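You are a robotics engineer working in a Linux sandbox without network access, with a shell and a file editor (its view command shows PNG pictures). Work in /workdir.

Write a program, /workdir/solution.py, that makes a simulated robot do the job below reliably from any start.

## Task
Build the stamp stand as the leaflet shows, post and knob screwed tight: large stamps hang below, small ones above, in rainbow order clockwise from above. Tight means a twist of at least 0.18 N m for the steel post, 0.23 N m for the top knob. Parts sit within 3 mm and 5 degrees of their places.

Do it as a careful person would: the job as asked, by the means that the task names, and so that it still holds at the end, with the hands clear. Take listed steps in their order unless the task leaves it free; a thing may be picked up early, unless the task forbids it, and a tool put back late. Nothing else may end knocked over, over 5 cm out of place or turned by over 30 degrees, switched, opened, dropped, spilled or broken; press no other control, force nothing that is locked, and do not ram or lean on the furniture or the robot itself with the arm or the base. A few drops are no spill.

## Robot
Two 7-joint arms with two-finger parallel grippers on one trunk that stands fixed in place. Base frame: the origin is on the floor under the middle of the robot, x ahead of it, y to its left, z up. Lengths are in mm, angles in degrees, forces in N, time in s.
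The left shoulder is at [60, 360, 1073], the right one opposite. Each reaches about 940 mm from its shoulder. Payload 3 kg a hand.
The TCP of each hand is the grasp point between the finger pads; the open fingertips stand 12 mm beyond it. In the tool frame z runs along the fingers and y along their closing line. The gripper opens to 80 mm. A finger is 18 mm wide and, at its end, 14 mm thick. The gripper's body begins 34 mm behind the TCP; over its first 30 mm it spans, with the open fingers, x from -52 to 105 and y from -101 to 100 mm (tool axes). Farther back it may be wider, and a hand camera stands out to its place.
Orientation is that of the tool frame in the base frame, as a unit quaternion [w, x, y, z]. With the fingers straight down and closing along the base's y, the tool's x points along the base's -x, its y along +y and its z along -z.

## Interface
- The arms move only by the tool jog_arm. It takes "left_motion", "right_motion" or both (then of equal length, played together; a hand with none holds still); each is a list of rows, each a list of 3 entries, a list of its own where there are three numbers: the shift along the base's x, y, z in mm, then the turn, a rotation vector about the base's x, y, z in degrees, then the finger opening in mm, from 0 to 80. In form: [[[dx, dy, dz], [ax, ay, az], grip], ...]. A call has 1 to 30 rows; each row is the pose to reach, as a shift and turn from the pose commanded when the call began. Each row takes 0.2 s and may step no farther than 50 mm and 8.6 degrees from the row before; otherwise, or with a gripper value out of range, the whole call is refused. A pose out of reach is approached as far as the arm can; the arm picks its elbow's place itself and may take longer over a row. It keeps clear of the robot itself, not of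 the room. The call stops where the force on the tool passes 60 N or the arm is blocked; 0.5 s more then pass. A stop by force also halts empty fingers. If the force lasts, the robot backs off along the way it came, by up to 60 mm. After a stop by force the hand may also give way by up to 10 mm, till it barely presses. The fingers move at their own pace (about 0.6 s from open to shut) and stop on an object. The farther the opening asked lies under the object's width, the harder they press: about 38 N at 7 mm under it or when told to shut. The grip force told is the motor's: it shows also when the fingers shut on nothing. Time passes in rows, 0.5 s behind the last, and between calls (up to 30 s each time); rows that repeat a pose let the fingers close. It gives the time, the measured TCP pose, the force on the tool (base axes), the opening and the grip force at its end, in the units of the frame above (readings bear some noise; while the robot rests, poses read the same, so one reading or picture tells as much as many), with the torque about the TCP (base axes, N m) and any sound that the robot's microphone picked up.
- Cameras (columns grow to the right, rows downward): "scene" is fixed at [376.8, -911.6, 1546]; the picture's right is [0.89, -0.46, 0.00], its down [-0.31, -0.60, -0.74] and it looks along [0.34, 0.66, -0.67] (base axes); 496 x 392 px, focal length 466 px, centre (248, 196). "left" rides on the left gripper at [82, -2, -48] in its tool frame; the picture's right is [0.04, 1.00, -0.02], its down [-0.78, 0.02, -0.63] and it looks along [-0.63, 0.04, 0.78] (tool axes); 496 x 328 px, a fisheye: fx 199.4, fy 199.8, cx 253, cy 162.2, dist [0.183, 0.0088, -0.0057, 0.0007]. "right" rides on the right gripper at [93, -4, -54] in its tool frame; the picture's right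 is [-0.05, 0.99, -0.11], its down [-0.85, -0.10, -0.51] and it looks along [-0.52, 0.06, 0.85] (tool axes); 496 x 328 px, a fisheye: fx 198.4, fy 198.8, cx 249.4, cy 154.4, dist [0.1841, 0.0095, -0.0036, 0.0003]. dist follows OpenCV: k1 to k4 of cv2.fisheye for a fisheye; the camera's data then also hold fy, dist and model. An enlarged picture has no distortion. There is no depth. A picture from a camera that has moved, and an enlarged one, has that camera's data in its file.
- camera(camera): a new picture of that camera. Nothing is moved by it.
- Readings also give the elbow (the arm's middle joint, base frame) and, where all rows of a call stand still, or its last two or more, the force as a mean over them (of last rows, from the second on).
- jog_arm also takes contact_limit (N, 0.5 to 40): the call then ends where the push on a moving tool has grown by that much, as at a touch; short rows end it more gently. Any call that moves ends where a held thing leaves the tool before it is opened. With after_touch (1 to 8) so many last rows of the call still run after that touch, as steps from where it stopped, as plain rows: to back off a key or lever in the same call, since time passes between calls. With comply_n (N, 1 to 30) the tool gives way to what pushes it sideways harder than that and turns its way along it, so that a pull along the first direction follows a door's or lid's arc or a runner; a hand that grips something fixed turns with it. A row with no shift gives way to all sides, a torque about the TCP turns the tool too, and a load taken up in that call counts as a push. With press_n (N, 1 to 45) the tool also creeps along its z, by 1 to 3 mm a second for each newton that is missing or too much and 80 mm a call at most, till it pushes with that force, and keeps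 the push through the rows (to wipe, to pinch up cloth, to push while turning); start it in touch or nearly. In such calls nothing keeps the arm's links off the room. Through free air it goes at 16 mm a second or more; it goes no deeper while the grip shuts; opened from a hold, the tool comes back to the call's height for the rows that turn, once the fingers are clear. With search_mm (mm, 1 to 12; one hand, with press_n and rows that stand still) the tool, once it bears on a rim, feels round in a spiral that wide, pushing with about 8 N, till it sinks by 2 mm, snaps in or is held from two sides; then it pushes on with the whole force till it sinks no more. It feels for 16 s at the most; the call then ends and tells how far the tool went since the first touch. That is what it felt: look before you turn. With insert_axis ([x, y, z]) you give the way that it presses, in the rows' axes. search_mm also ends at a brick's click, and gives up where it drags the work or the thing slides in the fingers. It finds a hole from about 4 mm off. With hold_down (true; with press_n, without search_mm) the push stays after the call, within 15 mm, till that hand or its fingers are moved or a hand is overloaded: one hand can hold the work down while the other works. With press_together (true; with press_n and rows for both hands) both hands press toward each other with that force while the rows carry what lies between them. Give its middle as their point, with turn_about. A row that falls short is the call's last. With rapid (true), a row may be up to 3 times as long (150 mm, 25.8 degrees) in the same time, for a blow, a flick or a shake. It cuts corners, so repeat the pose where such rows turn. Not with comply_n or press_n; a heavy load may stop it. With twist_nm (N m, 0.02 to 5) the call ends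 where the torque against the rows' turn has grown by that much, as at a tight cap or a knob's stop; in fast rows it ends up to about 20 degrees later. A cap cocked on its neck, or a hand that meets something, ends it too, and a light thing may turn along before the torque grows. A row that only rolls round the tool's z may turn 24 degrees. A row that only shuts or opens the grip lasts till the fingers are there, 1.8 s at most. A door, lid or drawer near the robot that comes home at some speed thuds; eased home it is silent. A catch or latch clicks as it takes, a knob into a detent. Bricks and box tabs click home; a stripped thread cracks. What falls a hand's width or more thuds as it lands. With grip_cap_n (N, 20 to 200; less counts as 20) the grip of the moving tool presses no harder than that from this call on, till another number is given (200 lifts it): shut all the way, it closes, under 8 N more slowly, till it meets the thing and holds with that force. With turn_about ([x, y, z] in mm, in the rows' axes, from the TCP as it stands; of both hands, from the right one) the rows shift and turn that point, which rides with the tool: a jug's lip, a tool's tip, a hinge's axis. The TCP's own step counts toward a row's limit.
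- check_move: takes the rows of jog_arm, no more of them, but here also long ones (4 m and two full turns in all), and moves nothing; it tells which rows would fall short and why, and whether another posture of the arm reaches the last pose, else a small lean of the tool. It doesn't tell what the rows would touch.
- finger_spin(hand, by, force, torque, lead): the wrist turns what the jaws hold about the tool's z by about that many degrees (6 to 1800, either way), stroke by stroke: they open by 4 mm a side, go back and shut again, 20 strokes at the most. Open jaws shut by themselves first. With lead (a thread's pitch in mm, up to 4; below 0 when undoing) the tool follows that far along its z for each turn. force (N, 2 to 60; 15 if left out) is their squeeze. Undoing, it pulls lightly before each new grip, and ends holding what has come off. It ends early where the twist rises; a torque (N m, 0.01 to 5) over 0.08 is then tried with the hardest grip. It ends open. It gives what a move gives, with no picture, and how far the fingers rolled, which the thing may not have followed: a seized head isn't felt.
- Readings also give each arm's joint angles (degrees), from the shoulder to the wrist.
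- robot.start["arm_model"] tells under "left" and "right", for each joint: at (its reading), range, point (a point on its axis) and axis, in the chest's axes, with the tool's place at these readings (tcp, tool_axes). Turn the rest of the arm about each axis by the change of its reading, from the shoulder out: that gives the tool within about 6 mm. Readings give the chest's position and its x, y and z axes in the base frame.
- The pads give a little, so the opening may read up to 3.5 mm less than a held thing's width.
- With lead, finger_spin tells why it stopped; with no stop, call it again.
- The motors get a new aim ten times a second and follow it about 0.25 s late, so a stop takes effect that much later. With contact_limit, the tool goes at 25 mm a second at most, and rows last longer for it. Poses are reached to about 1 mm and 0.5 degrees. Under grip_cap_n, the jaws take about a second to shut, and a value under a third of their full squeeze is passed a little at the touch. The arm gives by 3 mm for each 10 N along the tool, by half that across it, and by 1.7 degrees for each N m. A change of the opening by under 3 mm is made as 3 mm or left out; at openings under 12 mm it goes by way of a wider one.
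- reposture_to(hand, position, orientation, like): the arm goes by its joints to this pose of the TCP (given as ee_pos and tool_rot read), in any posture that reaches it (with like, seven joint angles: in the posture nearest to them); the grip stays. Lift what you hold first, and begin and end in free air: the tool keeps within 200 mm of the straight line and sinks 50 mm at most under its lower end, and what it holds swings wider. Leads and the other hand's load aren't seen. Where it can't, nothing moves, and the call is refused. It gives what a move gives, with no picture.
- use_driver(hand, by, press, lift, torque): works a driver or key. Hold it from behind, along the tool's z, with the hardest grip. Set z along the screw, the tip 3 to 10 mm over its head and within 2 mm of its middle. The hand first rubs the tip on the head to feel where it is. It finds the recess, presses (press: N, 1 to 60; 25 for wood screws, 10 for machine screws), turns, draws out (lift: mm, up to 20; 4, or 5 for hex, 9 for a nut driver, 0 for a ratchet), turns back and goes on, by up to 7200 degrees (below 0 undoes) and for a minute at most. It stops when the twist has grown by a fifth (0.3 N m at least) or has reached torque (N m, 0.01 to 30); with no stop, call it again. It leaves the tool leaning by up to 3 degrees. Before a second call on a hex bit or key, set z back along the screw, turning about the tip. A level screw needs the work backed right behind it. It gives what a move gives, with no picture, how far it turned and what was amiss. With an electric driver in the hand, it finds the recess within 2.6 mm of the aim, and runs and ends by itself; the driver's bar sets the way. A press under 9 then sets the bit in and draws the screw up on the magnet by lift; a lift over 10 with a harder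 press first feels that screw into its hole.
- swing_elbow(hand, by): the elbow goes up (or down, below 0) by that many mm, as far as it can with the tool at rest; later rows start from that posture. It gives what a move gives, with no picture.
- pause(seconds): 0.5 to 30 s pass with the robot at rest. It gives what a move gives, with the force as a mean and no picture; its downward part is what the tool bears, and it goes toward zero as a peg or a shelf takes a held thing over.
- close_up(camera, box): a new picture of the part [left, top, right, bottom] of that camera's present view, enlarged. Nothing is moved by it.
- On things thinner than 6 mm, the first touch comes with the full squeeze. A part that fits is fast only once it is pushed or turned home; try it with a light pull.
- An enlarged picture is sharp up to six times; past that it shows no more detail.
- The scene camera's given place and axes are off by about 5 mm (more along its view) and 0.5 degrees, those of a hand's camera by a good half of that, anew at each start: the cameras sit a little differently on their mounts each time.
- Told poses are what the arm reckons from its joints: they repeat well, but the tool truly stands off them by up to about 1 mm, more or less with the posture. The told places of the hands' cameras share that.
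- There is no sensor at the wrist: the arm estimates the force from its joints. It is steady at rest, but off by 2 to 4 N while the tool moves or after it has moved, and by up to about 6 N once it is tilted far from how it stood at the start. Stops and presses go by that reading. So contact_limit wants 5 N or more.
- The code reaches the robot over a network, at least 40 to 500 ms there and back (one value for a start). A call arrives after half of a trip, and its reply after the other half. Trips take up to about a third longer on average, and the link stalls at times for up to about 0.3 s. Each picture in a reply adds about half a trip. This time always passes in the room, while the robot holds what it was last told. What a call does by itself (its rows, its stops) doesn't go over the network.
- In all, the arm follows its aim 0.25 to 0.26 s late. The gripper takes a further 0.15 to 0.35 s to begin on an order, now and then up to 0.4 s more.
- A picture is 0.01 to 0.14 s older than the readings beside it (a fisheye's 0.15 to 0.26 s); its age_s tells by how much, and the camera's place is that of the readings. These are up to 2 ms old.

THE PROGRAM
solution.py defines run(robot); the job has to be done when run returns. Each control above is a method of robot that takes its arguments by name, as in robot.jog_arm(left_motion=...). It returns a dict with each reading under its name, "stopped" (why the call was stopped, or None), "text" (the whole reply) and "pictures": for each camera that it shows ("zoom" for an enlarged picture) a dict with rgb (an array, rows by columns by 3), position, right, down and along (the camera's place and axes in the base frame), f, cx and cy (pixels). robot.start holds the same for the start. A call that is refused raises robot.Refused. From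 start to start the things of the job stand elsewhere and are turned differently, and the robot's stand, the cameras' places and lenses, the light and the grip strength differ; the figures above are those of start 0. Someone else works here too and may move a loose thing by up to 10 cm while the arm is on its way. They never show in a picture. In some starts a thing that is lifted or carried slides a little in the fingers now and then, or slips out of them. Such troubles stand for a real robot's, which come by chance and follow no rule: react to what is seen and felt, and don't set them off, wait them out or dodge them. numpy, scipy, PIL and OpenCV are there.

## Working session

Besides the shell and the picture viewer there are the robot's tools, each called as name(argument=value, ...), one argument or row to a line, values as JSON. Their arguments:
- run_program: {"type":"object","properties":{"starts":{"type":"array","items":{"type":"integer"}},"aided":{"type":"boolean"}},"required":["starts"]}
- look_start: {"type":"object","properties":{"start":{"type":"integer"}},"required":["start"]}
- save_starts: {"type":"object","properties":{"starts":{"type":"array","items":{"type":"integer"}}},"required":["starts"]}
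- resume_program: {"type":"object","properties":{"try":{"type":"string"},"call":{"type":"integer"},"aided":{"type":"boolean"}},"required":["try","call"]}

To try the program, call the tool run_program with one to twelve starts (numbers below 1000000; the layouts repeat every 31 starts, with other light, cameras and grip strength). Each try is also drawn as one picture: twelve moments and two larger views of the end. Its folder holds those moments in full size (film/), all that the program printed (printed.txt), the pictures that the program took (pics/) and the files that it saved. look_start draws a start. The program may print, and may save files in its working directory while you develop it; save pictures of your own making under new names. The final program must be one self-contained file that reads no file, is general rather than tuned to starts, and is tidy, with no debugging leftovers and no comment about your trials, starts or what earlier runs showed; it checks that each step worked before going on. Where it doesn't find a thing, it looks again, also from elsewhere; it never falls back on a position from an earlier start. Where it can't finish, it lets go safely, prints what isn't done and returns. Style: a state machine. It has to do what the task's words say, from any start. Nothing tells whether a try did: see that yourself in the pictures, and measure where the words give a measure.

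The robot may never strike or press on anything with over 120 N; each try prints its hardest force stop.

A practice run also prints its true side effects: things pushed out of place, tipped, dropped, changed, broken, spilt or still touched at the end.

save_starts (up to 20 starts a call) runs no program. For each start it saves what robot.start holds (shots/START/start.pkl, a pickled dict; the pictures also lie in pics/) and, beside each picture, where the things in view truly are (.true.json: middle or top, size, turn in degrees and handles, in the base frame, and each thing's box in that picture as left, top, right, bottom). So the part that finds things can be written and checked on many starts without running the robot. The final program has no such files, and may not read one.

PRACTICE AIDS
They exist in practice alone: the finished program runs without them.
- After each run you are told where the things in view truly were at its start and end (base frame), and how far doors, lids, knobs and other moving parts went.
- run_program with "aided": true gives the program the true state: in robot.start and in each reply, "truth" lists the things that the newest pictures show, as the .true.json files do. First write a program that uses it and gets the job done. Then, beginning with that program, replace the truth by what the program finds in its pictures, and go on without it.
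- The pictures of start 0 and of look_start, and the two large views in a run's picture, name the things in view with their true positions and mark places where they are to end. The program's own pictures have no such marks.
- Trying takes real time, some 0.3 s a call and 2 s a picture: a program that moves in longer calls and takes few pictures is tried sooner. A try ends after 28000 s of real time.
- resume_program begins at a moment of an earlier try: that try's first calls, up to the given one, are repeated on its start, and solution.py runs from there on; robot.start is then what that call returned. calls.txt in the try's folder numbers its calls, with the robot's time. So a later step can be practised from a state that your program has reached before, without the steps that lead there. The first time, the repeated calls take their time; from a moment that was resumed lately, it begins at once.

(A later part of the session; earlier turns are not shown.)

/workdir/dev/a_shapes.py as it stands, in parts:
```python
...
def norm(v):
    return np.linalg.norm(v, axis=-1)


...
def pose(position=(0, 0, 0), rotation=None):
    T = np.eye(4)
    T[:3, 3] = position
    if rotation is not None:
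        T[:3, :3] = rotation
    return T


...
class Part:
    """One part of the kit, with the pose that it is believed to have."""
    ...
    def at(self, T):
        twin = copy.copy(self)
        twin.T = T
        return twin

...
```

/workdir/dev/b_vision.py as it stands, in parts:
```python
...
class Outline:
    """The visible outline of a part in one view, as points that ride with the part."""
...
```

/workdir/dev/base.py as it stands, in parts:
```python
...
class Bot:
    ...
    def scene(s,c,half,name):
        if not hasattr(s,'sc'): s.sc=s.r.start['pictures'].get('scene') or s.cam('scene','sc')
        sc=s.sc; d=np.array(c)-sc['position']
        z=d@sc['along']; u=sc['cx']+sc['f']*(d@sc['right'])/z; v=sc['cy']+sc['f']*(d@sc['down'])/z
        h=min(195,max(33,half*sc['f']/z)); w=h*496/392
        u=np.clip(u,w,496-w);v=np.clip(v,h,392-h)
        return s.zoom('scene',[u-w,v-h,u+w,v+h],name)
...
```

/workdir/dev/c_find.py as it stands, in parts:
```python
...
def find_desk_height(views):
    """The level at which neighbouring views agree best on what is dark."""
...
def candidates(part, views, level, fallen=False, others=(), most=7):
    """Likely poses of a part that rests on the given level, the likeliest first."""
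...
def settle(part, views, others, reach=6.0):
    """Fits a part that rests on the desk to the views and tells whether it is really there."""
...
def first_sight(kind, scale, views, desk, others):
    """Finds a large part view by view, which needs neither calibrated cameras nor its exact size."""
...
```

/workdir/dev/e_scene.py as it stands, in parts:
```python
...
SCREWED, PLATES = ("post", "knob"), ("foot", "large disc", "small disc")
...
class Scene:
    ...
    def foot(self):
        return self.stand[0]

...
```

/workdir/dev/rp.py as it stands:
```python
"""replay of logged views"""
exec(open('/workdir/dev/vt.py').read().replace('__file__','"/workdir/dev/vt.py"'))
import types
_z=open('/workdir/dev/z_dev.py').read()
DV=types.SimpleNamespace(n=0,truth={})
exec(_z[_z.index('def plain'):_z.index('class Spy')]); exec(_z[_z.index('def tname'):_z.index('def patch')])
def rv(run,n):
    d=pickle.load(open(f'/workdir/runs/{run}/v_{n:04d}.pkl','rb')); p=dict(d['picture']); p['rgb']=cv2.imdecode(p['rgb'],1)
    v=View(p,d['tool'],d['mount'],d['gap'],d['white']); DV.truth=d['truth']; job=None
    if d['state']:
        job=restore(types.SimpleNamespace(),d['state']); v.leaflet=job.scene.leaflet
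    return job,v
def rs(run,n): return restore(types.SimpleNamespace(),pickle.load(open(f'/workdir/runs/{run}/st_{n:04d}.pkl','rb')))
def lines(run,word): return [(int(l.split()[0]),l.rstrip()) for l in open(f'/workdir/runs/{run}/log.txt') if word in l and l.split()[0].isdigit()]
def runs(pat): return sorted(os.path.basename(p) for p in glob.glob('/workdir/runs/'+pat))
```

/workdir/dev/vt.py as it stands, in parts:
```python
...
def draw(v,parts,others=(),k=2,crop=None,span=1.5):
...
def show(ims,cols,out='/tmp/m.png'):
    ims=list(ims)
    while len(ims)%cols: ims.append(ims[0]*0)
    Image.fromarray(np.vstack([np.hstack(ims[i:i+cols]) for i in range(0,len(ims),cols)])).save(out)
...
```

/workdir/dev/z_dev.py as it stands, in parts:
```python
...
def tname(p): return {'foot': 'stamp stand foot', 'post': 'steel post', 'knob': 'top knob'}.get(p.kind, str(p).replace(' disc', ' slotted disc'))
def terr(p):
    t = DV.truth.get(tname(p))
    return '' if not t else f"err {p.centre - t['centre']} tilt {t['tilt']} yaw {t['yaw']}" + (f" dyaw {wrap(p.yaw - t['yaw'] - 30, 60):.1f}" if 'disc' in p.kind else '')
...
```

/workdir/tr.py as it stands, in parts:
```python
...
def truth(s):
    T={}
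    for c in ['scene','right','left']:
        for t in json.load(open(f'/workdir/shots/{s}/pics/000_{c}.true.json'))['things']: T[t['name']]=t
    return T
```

run_program(
  starts=[0,1,3,4,5,7,8,10],
  aided=true,
)

```text
start 0: the program ran to its end; ended at 1302 s after 798 calls; force stops 0; side effects: stamp small orange is still touched; picture: runs/012_start0/film.png
truly, at the start (base frame, mm): stamp stand foot middle [663.0, -42.0, 806.0], turned -103.0 degrees; large slotted disc middle [552.0, 104.0, 761.0], turned -56.0 degrees; large red stamp middle [522.0, -48.0, 787.0], turned -106.0 degrees; large orange stamp middle [764.0, -322.0, 787.0], turned -53.0 degrees; large yellow stamp middle [678.0, -327.0, 787.0], turned 82.0 degrees; large green stamp middle [587.0, -311.0, 787.0], turned 92.0 degrees; large blue stamp middle [911.0, -284.0, 787.0], turned -138.0 degrees; large purple stamp middle [689.0, -191.0, 787.0], turned 121.0 degrees; small slotted disc middle [772.0, -549.0, 761.0], turned 142.0 degrees; small red stamp middle [721.0, -406.0, 787.0], turned 118.0 degrees; small orange stamp middle [696.0, -245.0, 787.0], turned 12.0 degrees; small yellow stamp middle [577.0, -195.0, 787.0], turned -62.0 degrees; small green stamp middle [633.0, -233.0, 787.0], turned -23.0 degrees; small blue stamp middle [598.0, -447.0, 787.0], turned 61.0 degrees; small purple stamp middle [677.0, -435.0, 787.0], turned -94.0 degrees; steel post middle [682.0, 143.0, 817.0], turned 39.0 degrees
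truly, at the end (base frame, mm): stamp stand foot middle [666.0, -41.0, 806.0], turned 78.0 degrees; large slotted disc middle [666.0, -41.0, 839.0], turned 113.0 degrees; large red stamp middle [617.0, -6.0, 822.0], turned 134.0 degrees; large orange stamp middle [672.0, 18.0, 822.0], turned -161.0 degrees; large yellow stamp middle [719.0, -18.0, 822.0], turned -97.0 degrees; large green stamp middle [713.0, -76.0, 822.0], turned -123.0 degrees; large blue stamp middle [911.0, -284.0, 787.0], turned -138.0 degrees; large purple stamp middle [612.0, -65.0, 822.0], turned 85.0 degrees; small slotted disc middle [772.0, -549.0, 761.0], turned 142.0 degrees; small red stamp middle [721.0, -406.0, 787.0], turned 118.0 degrees; small orange stamp middle [696.0, -253.0, 827.0], turned 23.0 degrees; small yellow stamp middle [577.0, -195.0, 787.0], turned -62.0 degrees; small green stamp middle [633.0, -233.0, 787.0], turned -23.0 degrees; small blue stamp middle [598.0, -447.0, 787.0], turned 61.0 degrees; small purple stamp middle [677.0, -435.0, 787.0], turned -94.0 degrees; steel post middle [666.0, -41.0, 899.0], turned -55.0 degrees

start 1: the program ran to its end; ended at 354 s after 272 calls; force stops 0; side effects: none; picture: runs/012_start1/film.png
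truly, at the start (base frame, mm): stamp stand foot middle [610.0, -168.0, 798.0], turned -122.0 degrees; large slotted disc middle [517.0, 55.0, 749.0], turned -77.0 degrees; large red stamp middle [480.0, -417.0, 778.0], turned 72.0 degrees; large orange stamp middle [771.0, -421.0, 778.0], turned -112.0 degrees; large yellow stamp middle [467.0, -234.0, 778.0], turned 45.0 degrees; large green stamp middle [787.0, -512.0, 778.0], turned 14.0 degrees; large blue stamp middle [669.0, -384.0, 778.0], turned -89.0 degrees; large purple stamp middle [602.0, -305.0, 778.0], turned -128.0 degrees; small slotted disc middle [535.0, -589.0, 749.0], turned -159.0 degrees; small red stamp middle [707.0, -571.0, 778.0], turned 144.0 degrees; small orange stamp middle [436.0, -68.0, 778.0], turned -120.0 degrees; small yellow stamp middle [618.0, -443.0, 778.0], turned 119.0 degrees; small green stamp middle [601.0, -389.0, 778.0], turned -156.0 degrees; small blue stamp middle [442.0, -350.0, 778.0], turned 109.0 degrees; small purple stamp middle [512.0, -299.0, 778.0], turned -160.0 degrees; steel post middle [658.0, 59.0, 810.0], turned -132.0 degrees
truly, at the end (base frame, mm): stamp stand foot middle [610.0, -168.0, 798.0], turned -122.0 degrees; large slotted disc middle [517.0, 55.0, 749.0], turned -77.0 degrees; large red stamp middle [480.0, -417.0, 778.0], turned 72.0 degrees; large orange stamp middle [771.0, -421.0, 778.0], turned -112.0 degrees; large yellow stamp middle [467.0, -234.0, 778.0], turned 45.0 degrees; large green stamp middle [787.0, -512.0, 778.0], turned 14.0 degrees; large blue stamp middle [669.0, -384.0, 778.0], turned -89.0 degrees; large purple stamp middle [602.0, -305.0, 778.0], turned -128.0 degrees; small slotted disc middle [535.0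, -589.0, 749.0], turned -159.0 degrees; small red stamp middle [707.0, -571.0, 778.0], turned 144.0 degrees; small orange stamp middle [436.0, -68.0, 778.0], turned -120.0 degrees; small yellow stamp middle [618.0, -443.0, 778.0], turned 119.0 degrees; small green stamp middle [601.0, -389.0, 778.0], turned -156.0 degrees; small blue stamp middle [442.0, -350.0, 778.0], turned 109.0 degrees; small purple stamp middle [512.0, -299.0, 778.0], turned -160.0 degrees; steel post middle [658.0, 59.0, 810.0], turned -132.0 degrees
Giving up: the small disc isn't where it was.
Not done: the whole stand.

start 3: the program ran to its end; ended at 636 s after 398 calls; force stops 0; side effects: none; picture: runs/012_start3/film.png
truly, at the start (base frame, mm): stamp stand foot middle [625.0, -116.0, 811.0], turned 8.0 degrees; large slotted disc middle [497.0, 128.0, 761.0], turned -167.0 degrees; large red stamp middle [476.0, -95.0, 791.0], turned 75.0 degrees; large orange stamp middle [537.0, -535.0, 791.0], turned 11.0 degrees; large yellow stamp middle [673.0, -273.0, 791.0], turned -66.0 degrees; large green stamp middle [551.0, -325.0, 791.0], turned 21.0 degrees; large blue stamp middle [500.0, -171.0, 791.0], turned -85.0 degrees; large purple stamp middle [575.0, -242.0, 791.0], turned 147.0 degrees; small slotted disc middle [706.0, -588.0, 761.0], turned -60.0 degrees; small red stamp middle [710.0, -333.0, 791.0], turned 46.0 degrees; small orange stamp middle [638.0, -393.0, 791.0], turned -126.0 degrees; small yellow stamp middle [633.0, -339.0, 791.0], turned 63.0 degrees; small green stamp middle [762.0, -442.0, 791.0], turned 124.0 degrees; small blue stamp middle [519.0, -275.0, 791.0], turned 20.0 degrees; small purple stamp middle [546.0,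 -435.0, 791.0], turned -118.0 degrees; steel post middle [629.0, 144.0, 824.0], turned -91.0 degrees
truly, at the end (base frame, mm): stamp stand foot middle [626.0, -116.0, 811.0], turned 7.0 degrees; large slotted disc middle [627.0, -117.0, 848.0], turned 168.0 degrees; large red stamp middle [675.0, -160.0, 829.0], turned -51.0 degrees; large orange stamp middle [539.0, -540.0, 791.0], turned 10.0 degrees; large yellow stamp middle [566.0, -137.0, 829.0], turned -96.0 degrees; large green stamp middle [579.0, -72.0, 829.0], turned 37.0 degrees; large blue stamp middle [641.0, -54.0, 829.0], turned -163.0 degrees; large purple stamp middle [613.0, -180.0, 829.0], turned -171.0 degrees; small slotted disc middle [706.0, -588.0, 761.0], turned -60.0 degrees; small red stamp middle [710.0, -333.0, 791.0], turned 46.0 degrees; small orange stamp middle [638.0, -393.0, 791.0], turned -126.0 degrees; small yellow stamp middle [633.0, -339.0, 791.0], turned 63.0 degrees; small green stamp middle [762.0, -442.0, 791.0], turned 124.0 degrees; small blue stamp middle [519.0, -275.0, 791.0], turned 20.0 degrees; small purple stamp middle [546.0, -435.0, 791.0], turned -118.0 degrees; steel post middle [626.0, -116.0, 915.0], turned 126.0 degrees
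Giving up: the large orange stamp didn't slide into its slot.
Not done: the small disc isn't on the stand; the small red stamp isn't on the stand; the small orange stamp isn't on the stand; the small yellow stamp isn't on the stand; the small green stamp isn't on the stand; the small blue stamp isn't on the stand; the small purple stamp isn't on the stand; the knob isn't on the stand; the large orange stamp isn't on the stand.

start 4: the program ran to its end; ended at 211 s after 164 calls; force stops 0; side effects: none; picture: runs/012_start4/film.png
truly, at the start (base frame, mm): stamp stand foot middle [512.0, -200.0, 806.0], turned -96.0 degrees; large slotted disc middle [404.0, 33.0, 757.0], turned 33.0 degrees; large red stamp middle [436.0, -338.0, 786.0], turned -77.0 degrees; large orange stamp middle [664.0, -464.0, 786.0], turned -28.0 degrees; large yellow stamp middle [362.0, -155.0, 786.0], turned 179.0 degrees; large green stamp middle [376.0, -284.0, 786.0], turned -96.0 degrees; large blue stamp middle [619.0, -524.0, 786.0], turned -95.0 degrees; large purple stamp middle [388.0, -630.0, 786.0], turned -57.0 degrees; small slotted disc middle [553.0, -703.0, 757.0], turned -153.0 degrees; small red stamp middle [508.0, -338.0, 786.0], turned -80.0 degrees; small orange stamp middle [566.0, -84.0, 786.0], turned -3.0 degrees; small yellow stamp middle [389.0, -396.0, 786.0], turned -177.0 degrees; small green stamp middle [477.0, -415.0, 786.0], turned -156.0 degrees; small blue stamp middle [595.0, -308.0, 786.0], turned 137.0 degrees; small purple stamp middle [598.0, -432.0, 786.0], turned -161.0 degrees; steel post middle [566.0, 59.0, 819.0], turned -7.0 degrees
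truly, at the end (base frame, mm): stamp stand foot middle [512.0, -200.0, 806.0], turned -96.0 degrees; large slotted disc middle [404.0, 33.0, 757.0], turned 33.0 degrees; large red stamp middle [436.0, -338.0, 786.0], turned -77.0 degrees; large orange stamp middle [664.0, -464.0, 786.0], turned -28.0 degrees; large yellow stamp middle [362.0, -155.0, 786.0], turned 179.0 degrees; large green stamp middle [376.0, -284.0, 786.0], turned -96.0 degrees; large blue stamp middle [619.0, -524.0, 786.0], turned -95.0 degrees; large purple stamp middle [388.0, -630.0, 786.0], turned -57.0 degrees; small slotted disc middle [553.0, -703.0, 757.0], turned -153.0 degrees; small red stamp middle [508.0, -338.0, 786.0], turned -80.0 degrees; small orange stamp middle [566.0, -84.0, 786.0], turned -3.0 degrees; small yellow stamp middle [389.0, -396.0, 786.0], turned -177.0 degrees; small green stamp middle [477.0, -415.0, 786.0], turned -156.0 degrees; small blue stamp middle [595.0, -308.0, 786.0], turned 137.0 degrees; small purple stamp middle [598.0, -432.0, 786.0], turned -161.0 degrees; steel post middle [566.0, 59.0, 819.0], turned -7.0 degrees
Giving up: the foot isn't where it was.
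Not done: the whole stand.

start 5: the program ran to its end; ended at 1185 s after 766 calls; force stops 0; side effects: none; picture: runs/012_start5/film.png
truly, at the start (base frame, mm): stamp stand foot middle [655.0, -62.0, 817.0], turned 91.0 degrees; large slotted disc middle [602.0, 134.0, 768.0], turned -5.0 degrees; large red stamp middle [664.0, -246.0, 797.0], turned -109.0 degrees; large orange stamp middle [737.0, -310.0, 797.0], turned -85.0 degrees; large yellow stamp middle [898.0, -355.0, 797.0], turned 3.0 degrees; large green stamp middle [838.0, -405.0, 797.0], turned 5.0 degrees; large blue stamp middle [655.0, -355.0, 797.0], turned 97.0 degrees; large purple stamp middle [800.0, -176.0, 797.0], turned -46.0 degrees; small slotted disc middle [780.0, -581.0, 768.0], turned -73.0 degrees; small red stamp middle [822.0, -296.0, 797.0], turned -114.0 degrees; small orange stamp middle [732.0, -434.0, 797.0], turned -175.0 degrees; small yellow stamp middle [677.0, -294.0, 797.0], turned -88.0 degrees; small green stamp middle [800.0, -77.0, 797.0], turned 54.0 degrees; small blue stamp middle [599.0, -237.0, 797.0], turned 132.0 degrees; small purple stamp middle [748.0, -241.0, 797.0], turned 101.0 degrees; steel post middle [743.0, 170.0, 829.0], turned 28.0 degrees
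truly, at the end (base frame, mm): stamp stand foot middle [629.0, -90.0, 817.0], turned 53.0 degrees; large slotted disc middle [629.0, -90.0, 853.0], turned -56.0 degrees; large red stamp middle [688.0, -119.0, 835.0], turned -39.0 degrees; large orange stamp middle [635.0, -155.0, 835.0], turned -4.0 degrees; large yellow stamp middle [577.0, -128.0, 835.0], turned 26.0 degrees; large green stamp middle [571.0, -64.0, 835.0], turned -9.0 degrees; large blue stamp middle [626.0, -27.0, 835.0], turned 34.0 degrees; large purple stamp middle [682.0, -54.0, 835.0], turned 122.0 degrees; small slotted disc middle [629.0, -90.0, 956.0], turned -62.0 degrees; small red stamp middle [743.0, -312.0, 797.0], turned -121.0 degrees; small orange stamp middle [672.0, -115.0, 937.0], turned -1.0 degrees; small yellow stamp middle [629.0, -141.0, 937.0], turned -24.0 degrees; small green stamp middle [800.0, -77.0, 797.0], turned 54.0 degrees; small blue stamp middle [587.0, -64.0, 937.0], turned 52.0 degrees; small purple stamp middle [748.0, -241.0, 797.0], turned 101.0 degrees; steel post middle [629.0, -90.0, 919.0], turned 23.0 degrees
Giving up: the small red stamp didn't slide into its slot.
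Not done: the small green stamp isn't on the stand; the small purple stamp isn't on the stand; the small orange stamp isn't on the stand; the small red stamp isn't on the stand.

start 7: the program ran to its end; ended at 424 s after 338 calls; force stops 0; side effects: none; picture: runs/012_start7/film.png
truly, at the start (base frame, mm): stamp stand foot middle [678.0, -68.0, 811.0], turned -56.0 degrees; large slotted disc middle [519.0, 126.0, 766.0], turned -54.0 degrees; large red stamp middle [504.0, -208.0, 793.0], turned 7.0 degrees; large orange stamp middle [932.0, -243.0, 793.0], turned -122.0 degrees; large yellow stamp middle [684.0, -188.0, 793.0], turned -58.0 degrees; large green stamp middle [579.0, -341.0, 793.0], turned -55.0 degrees; large blue stamp middle [647.0, -325.0, 793.0], turned -138.0 degrees; large purple stamp middle [785.0, -251.0, 793.0], turned -81.0 degrees; small slotted disc middle [701.0, -445.0, 766.0], turned 22.0 degrees; small red stamp middle [755.0, -180.0, 793.0], turned 154.0 degrees; small orange stamp middle [537.0, -2.0, 793.0], turned -60.0 degrees; small yellow stamp middle [620.0, -248.0, 793.0], turned -107.0 degrees; small green stamp middle [747.0, -305.0, 793.0], turned -110.0 degrees; small blue stamp middle [551.0, -177.0, 793.0], turned -128.0 degrees; small purple stamp middle [593.0, -204.0, 793.0], turned -70.0 degrees; steel post middle [661.0, 190.0, 822.0], turned 136.0 degrees
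truly, at the end (base frame, mm): stamp stand foot middle [678.0, -68.0, 811.0], turned -56.0 degrees; large slotted disc middle [519.0, 126.0, 766.0], turned -54.0 degrees; large red stamp middle [504.0, -208.0, 793.0], turned 7.0 degrees; large orange stamp middle [932.0, -243.0, 793.0], turned -122.0 degrees; large yellow stamp middle [684.0, -188.0, 793.0], turned -58.0 degrees; large green stamp middle [579.0, -341.0, 793.0], turned -55.0 degrees; large blue stamp middle [647.0, -325.0, 793.0], turned -138.0 degrees; large purple stamp middle [785.0, -251.0, 793.0], turned -81.0 degrees; small slotted disc middle [701.0, -445.0, 766.0], turned 22.0 degrees; small red stamp middle [755.0, -180.0, 793.0], turned 154.0 degrees; small orange stamp middle [537.0, -2.0, 793.0], turned -60.0 degrees; small yellow stamp middle [620.0, -248.0, 793.0], turned -107.0 degrees; small green stamp middle [747.0, -305.0, 793.0], turned -110.0 degrees; small blue stamp middle [551.0, -177.0, 793.0], turned -128.0 degrees; small purple stamp middle [593.0, -204.0, 793.0], turned -70.0 degrees; steel post middle [661.0, 190.0, 822.0], turned 136.0 degrees
Giving up: the small disc isn't where it was.
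Not done: the whole stand.

start 8: the program ran to its end; ended at 1305 s after 991 calls; force stops 0; side effects: none; picture: runs/012_start8/film.png
truly, at the start (base frame, mm): stamp stand foot middle [724.0, -109.0, 805.0], turned -63.0 degrees; large slotted disc middle [613.0, 92.0, 756.0], turned -79.0 degrees; large red stamp middle [633.0, -290.0, 785.0], turned -43.0 degrees; large orange stamp middle [940.0, -386.0, 785.0], turned 105.0 degrees; large yellow stamp middle [584.0, -145.0, 785.0], turned 50.0 degrees; large green stamp middle [610.0, -235.0, 785.0], turned 8.0 degrees; large blue stamp middle [771.0, -355.0, 785.0], turned 167.0 degrees; large purple stamp middle [729.0, -258.0, 785.0], turned -104.0 degrees; small slotted disc middle [925.0, -539.0, 756.0], turned 154.0 degrees; small red stamp middle [655.0, -492.0, 785.0], turned 78.0 degrees; small orange stamp middle [813.0, -289.0, 785.0], turned -67.0 degrees; small yellow stamp middle [825.0, -244.0, 785.0], turned 50.0 degrees; small green stamp middle [595.0, -376.0, 785.0], turned 3.0 degrees; small blue stamp middle [613.0, -436.0, 785.0], turned -69.0 degrees; small purple stamp middle [766.0, -445.0, 785.0], turned -13.0 degrees; steel post middle [738.0, 184.0, 817.0], turned 41.0 degrees
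truly, at the end (base frame, mm): stamp stand foot middle [723.0, -109.0, 805.0], turned -63.0 degrees; large slotted disc middle [723.0, -109.0, 840.0], turned -91.0 degrees; large red stamp middle [754.0, -165.0, 822.0], turned 14.0 degrees; large orange stamp middle [940.0, -386.0, 785.0], turned 105.0 degrees; large yellow stamp middle [692.0, -163.0, 822.0], turned 61.0 degrees; large green stamp middle [661.0, -107.0, 822.0], turned 18.0 degrees; large blue stamp middle [694.0, -54.0, 822.0], turned 129.0 degrees; large purple stamp middle [757.0, -54.0, 822.0], turned 99.0 degrees; small slotted disc middle [925.0, -539.0, 756.0], turned 154.0 degrees; small red stamp middle [655.0, -492.0, 785.0], turned 78.0 degrees; small orange stamp middle [745.0, -288.0, 785.0], turned -78.0 degrees; small yellow stamp middle [685.0, -252.0, 785.0], turned 14.0 degrees; small green stamp middle [595.0, -376.0, 785.0], turned 3.0 degrees; small blue stamp middle [613.0, -436.0, 785.0], turned -69.0 degrees; small purple stamp middle [745.0, -445.0, 785.0], turned -17.0 degrees; steel post middle [723.0, -109.0, 905.0], turned 159.0 degrees

start 10: the program ran to its end; ended at 1305 s after 892 calls; force stops 0; side effects: stamp disc small is still touched; picture: runs/012_start10/film.png
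truly, at the start (base frame, mm): stamp stand foot middle [794.0, 122.0, 799.0], turned -79.0 degrees; large slotted disc middle [678.0, 359.0, 753.0], turned -94.0 degrees; large red stamp middle [711.0, -38.0, 781.0], turned 63.0 degrees; large orange stamp middle [944.0, -219.0, 781.0], turned 151.0 degrees; large yellow stamp middle [630.0, -233.0, 781.0], turned 31.0 degrees; large green stamp middle [693.0, 71.0, 781.0], turned 168.0 degrees; large blue stamp middle [805.0, -89.0, 781.0], turned -16.0 degrees; large purple stamp middle [817.0, 1.0, 781.0], turned -101.0 degrees; small slotted disc middle [753.0, -280.0, 753.0], turned -169.0 degrees; small red stamp middle [853.0, -290.0, 781.0], turned -161.0 degrees; small orange stamp middle [747.0, -146.0, 781.0], turned 80.0 degrees; small yellow stamp middle [619.0, -24.0, 781.0], turned 52.0 degrees; small green stamp middle [610.0, 209.0, 781.0], turned -122.0 degrees; small blue stamp middle [614.0, 68.0, 781.0], turned 172.0 degrees; small purple stamp middle [824.0, -148.0, 781.0], turned -128.0 degrees; steel post middle [817.0, 349.0, 811.0], turned 115.0 degrees
truly, at the end (base frame, mm): stamp stand foot middle [795.0, 124.0, 799.0], turned 86.0 degrees; large slotted disc middle [795.0, 123.0, 833.0], turned 57.0 degrees; large red stamp middle [744.0, 156.0, 816.0], turned 115.0 degrees; large orange stamp middle [944.0, -219.0, 781.0], turned 151.0 degrees; large yellow stamp middle [849.0, 152.0, 816.0], turned -125.0 degrees; large green stamp middle [847.0, 91.0, 816.0], turned -108.0 degrees; large blue stamp middle [793.0, 64.0, 816.0], turned 34.0 degrees; large purple stamp middle [742.0, 96.0, 816.0], turned -110.0 degrees; small slotted disc middle [709.0, -59.0, 793.0], turned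 -90.0 degrees; small red stamp middle [661.0, 25.0, 781.0], turned -102.0 degrees; small orange stamp middle [672.0, 85.0, 781.0], turned 116.0 degrees; small yellow stamp middle [619.0, -24.0, 781.0], turned 52.0 degrees; small green stamp middle [610.0, 209.0, 781.0], turned -122.0 degrees; small blue stamp middle [614.0, 68.0, 781.0], turned 172.0 degrees; small purple stamp middle [601.0, -83.0, 781.0], turned -140.0 degrees; steel post middle [795.0, 124.0, 894.0], turned 79.0 degrees
```

```bash
cd /workdir; for s in 0 1 3 4 5 7 8 10; do echo == $s; grep -E 'TROUBLE|calib |CRASH|reposture' runs/012_start$s/log.txt | cut -c1-130 | awk '{k=$0; sub(/^ *[0-9]+ +[0-9]+/,"",k); if(k!=p) print; else printf "+"; p=k}' | head -24; done
```

```text
== 0
  26    37   TROUBLE Trouble("the large disc isn't where it was")
+  86   139   calib large disc 1.00 scale 0.9494 [552.  103.9 753.2] err [ 0.  -0.1 -0.2] tilt 0 yaw -56.0 dyaw 0.4
  93   158   TROUBLE Trouble("the large disc isn't where it was")
 127   208   calib large disc 0.99 scale 0.9495 [552.  104.3 752.8] err [-0.   0.3 -0.7] tilt 0 yaw -56.0 dyaw 0.1
 339   618   TROUBLE Trouble("the right arm didn't arrive (stopped in row 5 (right hand): the held thing left the tool; the comman
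+++ 610  1022   TROUBLE Trouble('the right hand lost its hold')
== 1
  34    38   TROUBLE Trouble("the small disc isn't where it was")
  46    59   TROUBLE Trouble("the large disc isn't to be seen")
  80    99   TROUBLE Trouble("the small disc isn't where it was")
+ 126   164   TROUBLE Trouble("the large disc isn't to be seen")
 160   204   TROUBLE Trouble("the small disc isn't where it was")
+ 202   264   TROUBLE Trouble("the large disc isn't to be seen")
 236   305   TROUBLE Trouble("the small disc isn't where it was")
+== 3
  12    15   TROUBLE Trouble("the large disc isn't to be seen")
+  58    78   calib foot 0.95 scale 1.0548 [ 624.5 -115.4  754. ] err [-0.5  0.6  1. ] tilt 0 yaw 8.0
  81   115   calib large disc 0.94 scale 1.0573 [497.2 128.4 752.4] err [ 0.2  0.4 -0.2] tilt 0 yaw -167.0 dyaw -0.1
  94   142   TROUBLE Trouble("the fingers didn't close on the large disc")
 306   510   TROUBLE Trouble("the large orange stamp didn't slide into its slot")
+++++++++== 4
  18    19   TROUBLE Trouble("the foot isn't where it was")
  30    35   TROUBLE Trouble("the large disc isn't to be seen")
  48    57   TROUBLE Trouble("the foot isn't where it was")
+  78    97   TROUBLE Trouble("the large disc isn't to be seen")
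  96   120   TROUBLE Trouble("the foot isn't where it was")
+ 126   161   TROUBLE Trouble("the large disc isn't to be seen")
 144   184   TROUBLE Trouble("the foot isn't where it was")
+== 5
  34    38   TROUBLE Trouble("the foot isn't where it was")
  69    82   calib foot 0.96 scale 1.0423 [655.3 -61.6 759.8] err [0.3 0.4 0.1] tilt 0 yaw 91.0
  92   114   TROUBLE Trouble("the large disc isn't where it was")
 127   157   calib large disc 0.97 scale 1.0454 [602.  133.7 758. ] err [-0.  -0.3 -1.6] tilt 0 yaw -5.0 dyaw 0.4
 195   288   TROUBLE Trouble("the fingers didn't close on the post")
 197   291   TROUBLE Trouble("the left arm didn't arrive (out of reach)")
 484   765   TROUBLE Trouble("the small orange stamp isn't on the stand")
 526   832   TROUBLE Trouble("the small red stamp didn't slide into its slot")
+++++++++== 7
  30    32   TROUBLE Trouble("the small disc isn't where it was")
+++++++++== 8
  34    38   calib foot 0.97 scale 1.0201 [ 723.6 -109.3  749. ] err [-0.4 -0.3  0.1] tilt 0 yaw -63.0
  57    71   calib large disc 0.99 scale 1.0215 [612.4  92.5 748.6] err [-0.6  0.5  0.8] tilt 0 yaw -79.0 dyaw 0.7
== 10
  34    46   calib small disc 0.99 scale 0.9647 [ 752.9 -280.5  745.4] err [-0.1 -0.5  0.1] tilt 0 yaw -169.0 dyaw -0.4
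  56    77   calib large disc 0.99 scale 0.9686 [677.4 359.5 745.6] err [-0.6  0.5  0.3] tilt 0 yaw -94.0 dyaw -0.1
```

```bash
cd /workdir; cat > /tmp/a.py <<'E'
exec(open('/workdir/dev/rp.py').read())
ims=[]
for s,n in ((0,26),(0,93),(1,34),(4,18),(5,34),(5,92),(7,30)):
    job,v=rv(f'012_start{s}',n)
    part=min(job.scene.known,key=lambda p:norm(p.origin-job.arm.shoulder))
    q=part.at(part.T); settle(q,[v],(),16.)
    print(s,n,part,'%.3f'%part.scale,DV.truth[tname(part)]['size'][0]/2/part.radius*part.scale,terr(part),q.score,job.scene.desk)
    ims.append(cv2.resize(draw(v,[q],k=1),(350,350)))
show(ims,4)
for s in (0,1,3,4,5,7,8,10):
    vs=[rv(f'012_start{s}',n)[1] for n in (3,12,6,9)]
    rv(f'012_start{s}',12)
    desk=find_desk_height(vs); parts=[]; out=[]
    for kind in PLATES:
        p=first_sight(kind,parts[0].scale if parts else 1.0,vs,desk,parts)
        if p: parts.append(p); out.append('%.2f s%.3f '%(p.score,p.radius*2/DV.truth[tname(p)]['size'][0])+terr(p)[4:26])
        else: out.append(str([round(Outline(Part(kind,pose(DV.truth['large slotted disc']['centre']),1),v).share,2) for v in vs]))
    print(s,out)
E
python3 /tmp/a.py
```

```text
0 26 large disc 0.952 0.9523809523809524 err [-3.94  1.09  1.69] tilt 0 yaw -56.0 dyaw 0.0 0.4666666666666667 755.0767451581996
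0 93 large disc 0.949 0.9523809523809523 err [ 0.   -0.05 -0.23] tilt 0 yaw -56.0 dyaw 0.4 0.4666666666666667 751.7665052334946
1 34 small disc 1.047 1.042857142857143 err [-2.1  -0.93 -3.96] tilt 0 yaw -159.0 dyaw 0.5 0.40555555555555556 736.6606534937148
4 18 foot 1.058 1.0588235294117647 err [-0.64  4.29 -2.1 ] tilt 0 yaw -96.0 0.4074074074074074 745.7118801394818
5 34 foot 1.044 1.0441176470588234 err [-2.64  0.18  1.44] tilt 0 yaw 91.0 0.46835443037974683 761.0144192785358
5 92 large disc 1.045 1.0476190476190477 err [-4.31  0.19  0.08] tilt 0 yaw -5.0 dyaw 0.8 0.40555555555555556 759.7228776925206
7 30 small disc 0.947 0.95 err [-5.29  5.23 -5.75] tilt 0 yaw 22.0 dyaw 0.1 0.49444444444444446 752.67747512551
0 ['1.00 s0.981 [-4.92 -5.37  0.66] ti', '1.00 s1.000 [-3.94  1.09  1.69] ti', '1.00 s0.990 [-6.91 -2.45  1.6 ] ti']
1 ['0.97 s0.996 [-2.64  2.36 -4.14] ti', '1.00 s1.001 [-4.44  3.38 -4.  ] ti', '0.99 s1.004 [-2.1  -0.93 -3.96] ti']
3 ['0.97 s0.992 [-1.16  4.99  2.2 ] ti', '[np.float64(0.0), np.float64(0.18), np.float64(1.0), np.float64(1.0)]', '0.99 s0.987 [-2.52  6.72  2.77] ti']
4 ['1.00 s0.999 [-0.64  4.29 -2.1 ] ti', '1.00 s1.002 [-1.88  5.48 -2.8 ] ti', '1.00 s1.012 [ 6.06 -0.6  -2.73] ti']
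5 ['0.97 s1.000 [-2.64  0.18  1.44] ti', '1.00 s0.994 [-4.82  0.4   1.35] ti', '0.99 s0.996 [ 1.34 -1.43  1.38] ti']
7 ['0.98 s1.004 [-4.31  6.1  -5.97] ti', '1.00 s0.992 [-5.25  0.5  -5.77] ti', '0.99 s0.997 [-5.29  5.23 -5.75] ti']
8 ['0.98 s0.982 [-7.47  2.02  4.67] ti', '0.99 s0.976 [-6.91 -1.52  6.48] ti', '1.00 s0.979 [-1.69  5.5   6.48] ti']
10 ['1.00 s0.995 [-2.73  5.3   4.2 ] ti', '1.00 s0.996 [-4.14  4.58  4.79] ti', '1.00 s0.983 [-3.52  4.71  4.7 ] ti']
```

View /tmp/m.png

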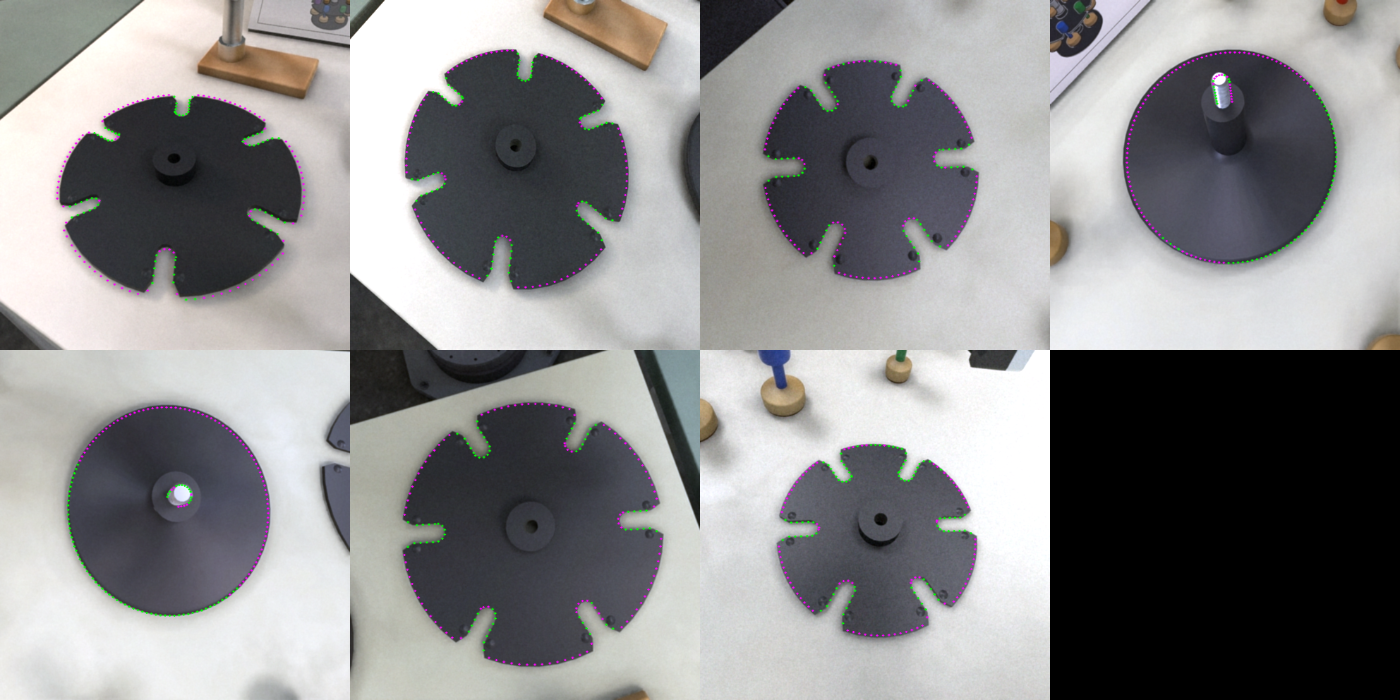

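```bash
cd /workdir; cat > /tmp/a.py <<'E'
exec(open('/workdir/dev/rp.py').read())
ims=[]
for s,ns in ((3,(3,12,6,9)),(1,(37,46,40,43)),(4,(21,30,24,27))):
    vs=[rv(f'012_start{s}',n)[1] for n in ns]
    desk=find_desk_height(vs); foot=first_sight('foot',1.,vs,desk,[])
    print(s,desk,foot.scale,DV.truth['large slotted disc']['centre'],[c.origin for c in candidates(Part('large disc',pose(),foot.scale),vs,desk,others=[foot],most=4)])
    for v in vs[2:]:
        ims.append(cv2.resize(draw(v,[],k=1),(350,300)))
        ims.append(cv2.resize(np.dstack([v.stuff['black']*255]*3).astype('uint8')[::-1,::-1],(350,300)))
show(ims,4)
E
python3 /tmp/a.py
```

```text
3 755.4272809110141 1.0504178933180541 [497.0, 128.0, 761.0] [array([ 714.35, -573.88,  755.43]), array([469.76, 115.41, 755.43]), array([788.47, 397.06, 755.43]), array([996.  , 397.06, 755.43])]
1 738.0940766575957 1.043957874532937 [517.0, 55.0, 749.0] [array([ 528.  , -575.08,  738.09]), array([505.85,  60.  , 738.09]), array([1037.54,  672.92,  738.09]), array([1030.15,  -50.77,  738.09])]
4 740.4617704610612 1.0908325866732653 [404.0, 33.0, 757.0] [array([ 566.  , -687.72,  740.46]), array([929.92, -88.78, 740.46]), array([747.96, 214.48, 740.46]), array([990.57, 229.64, 740.46])]
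```

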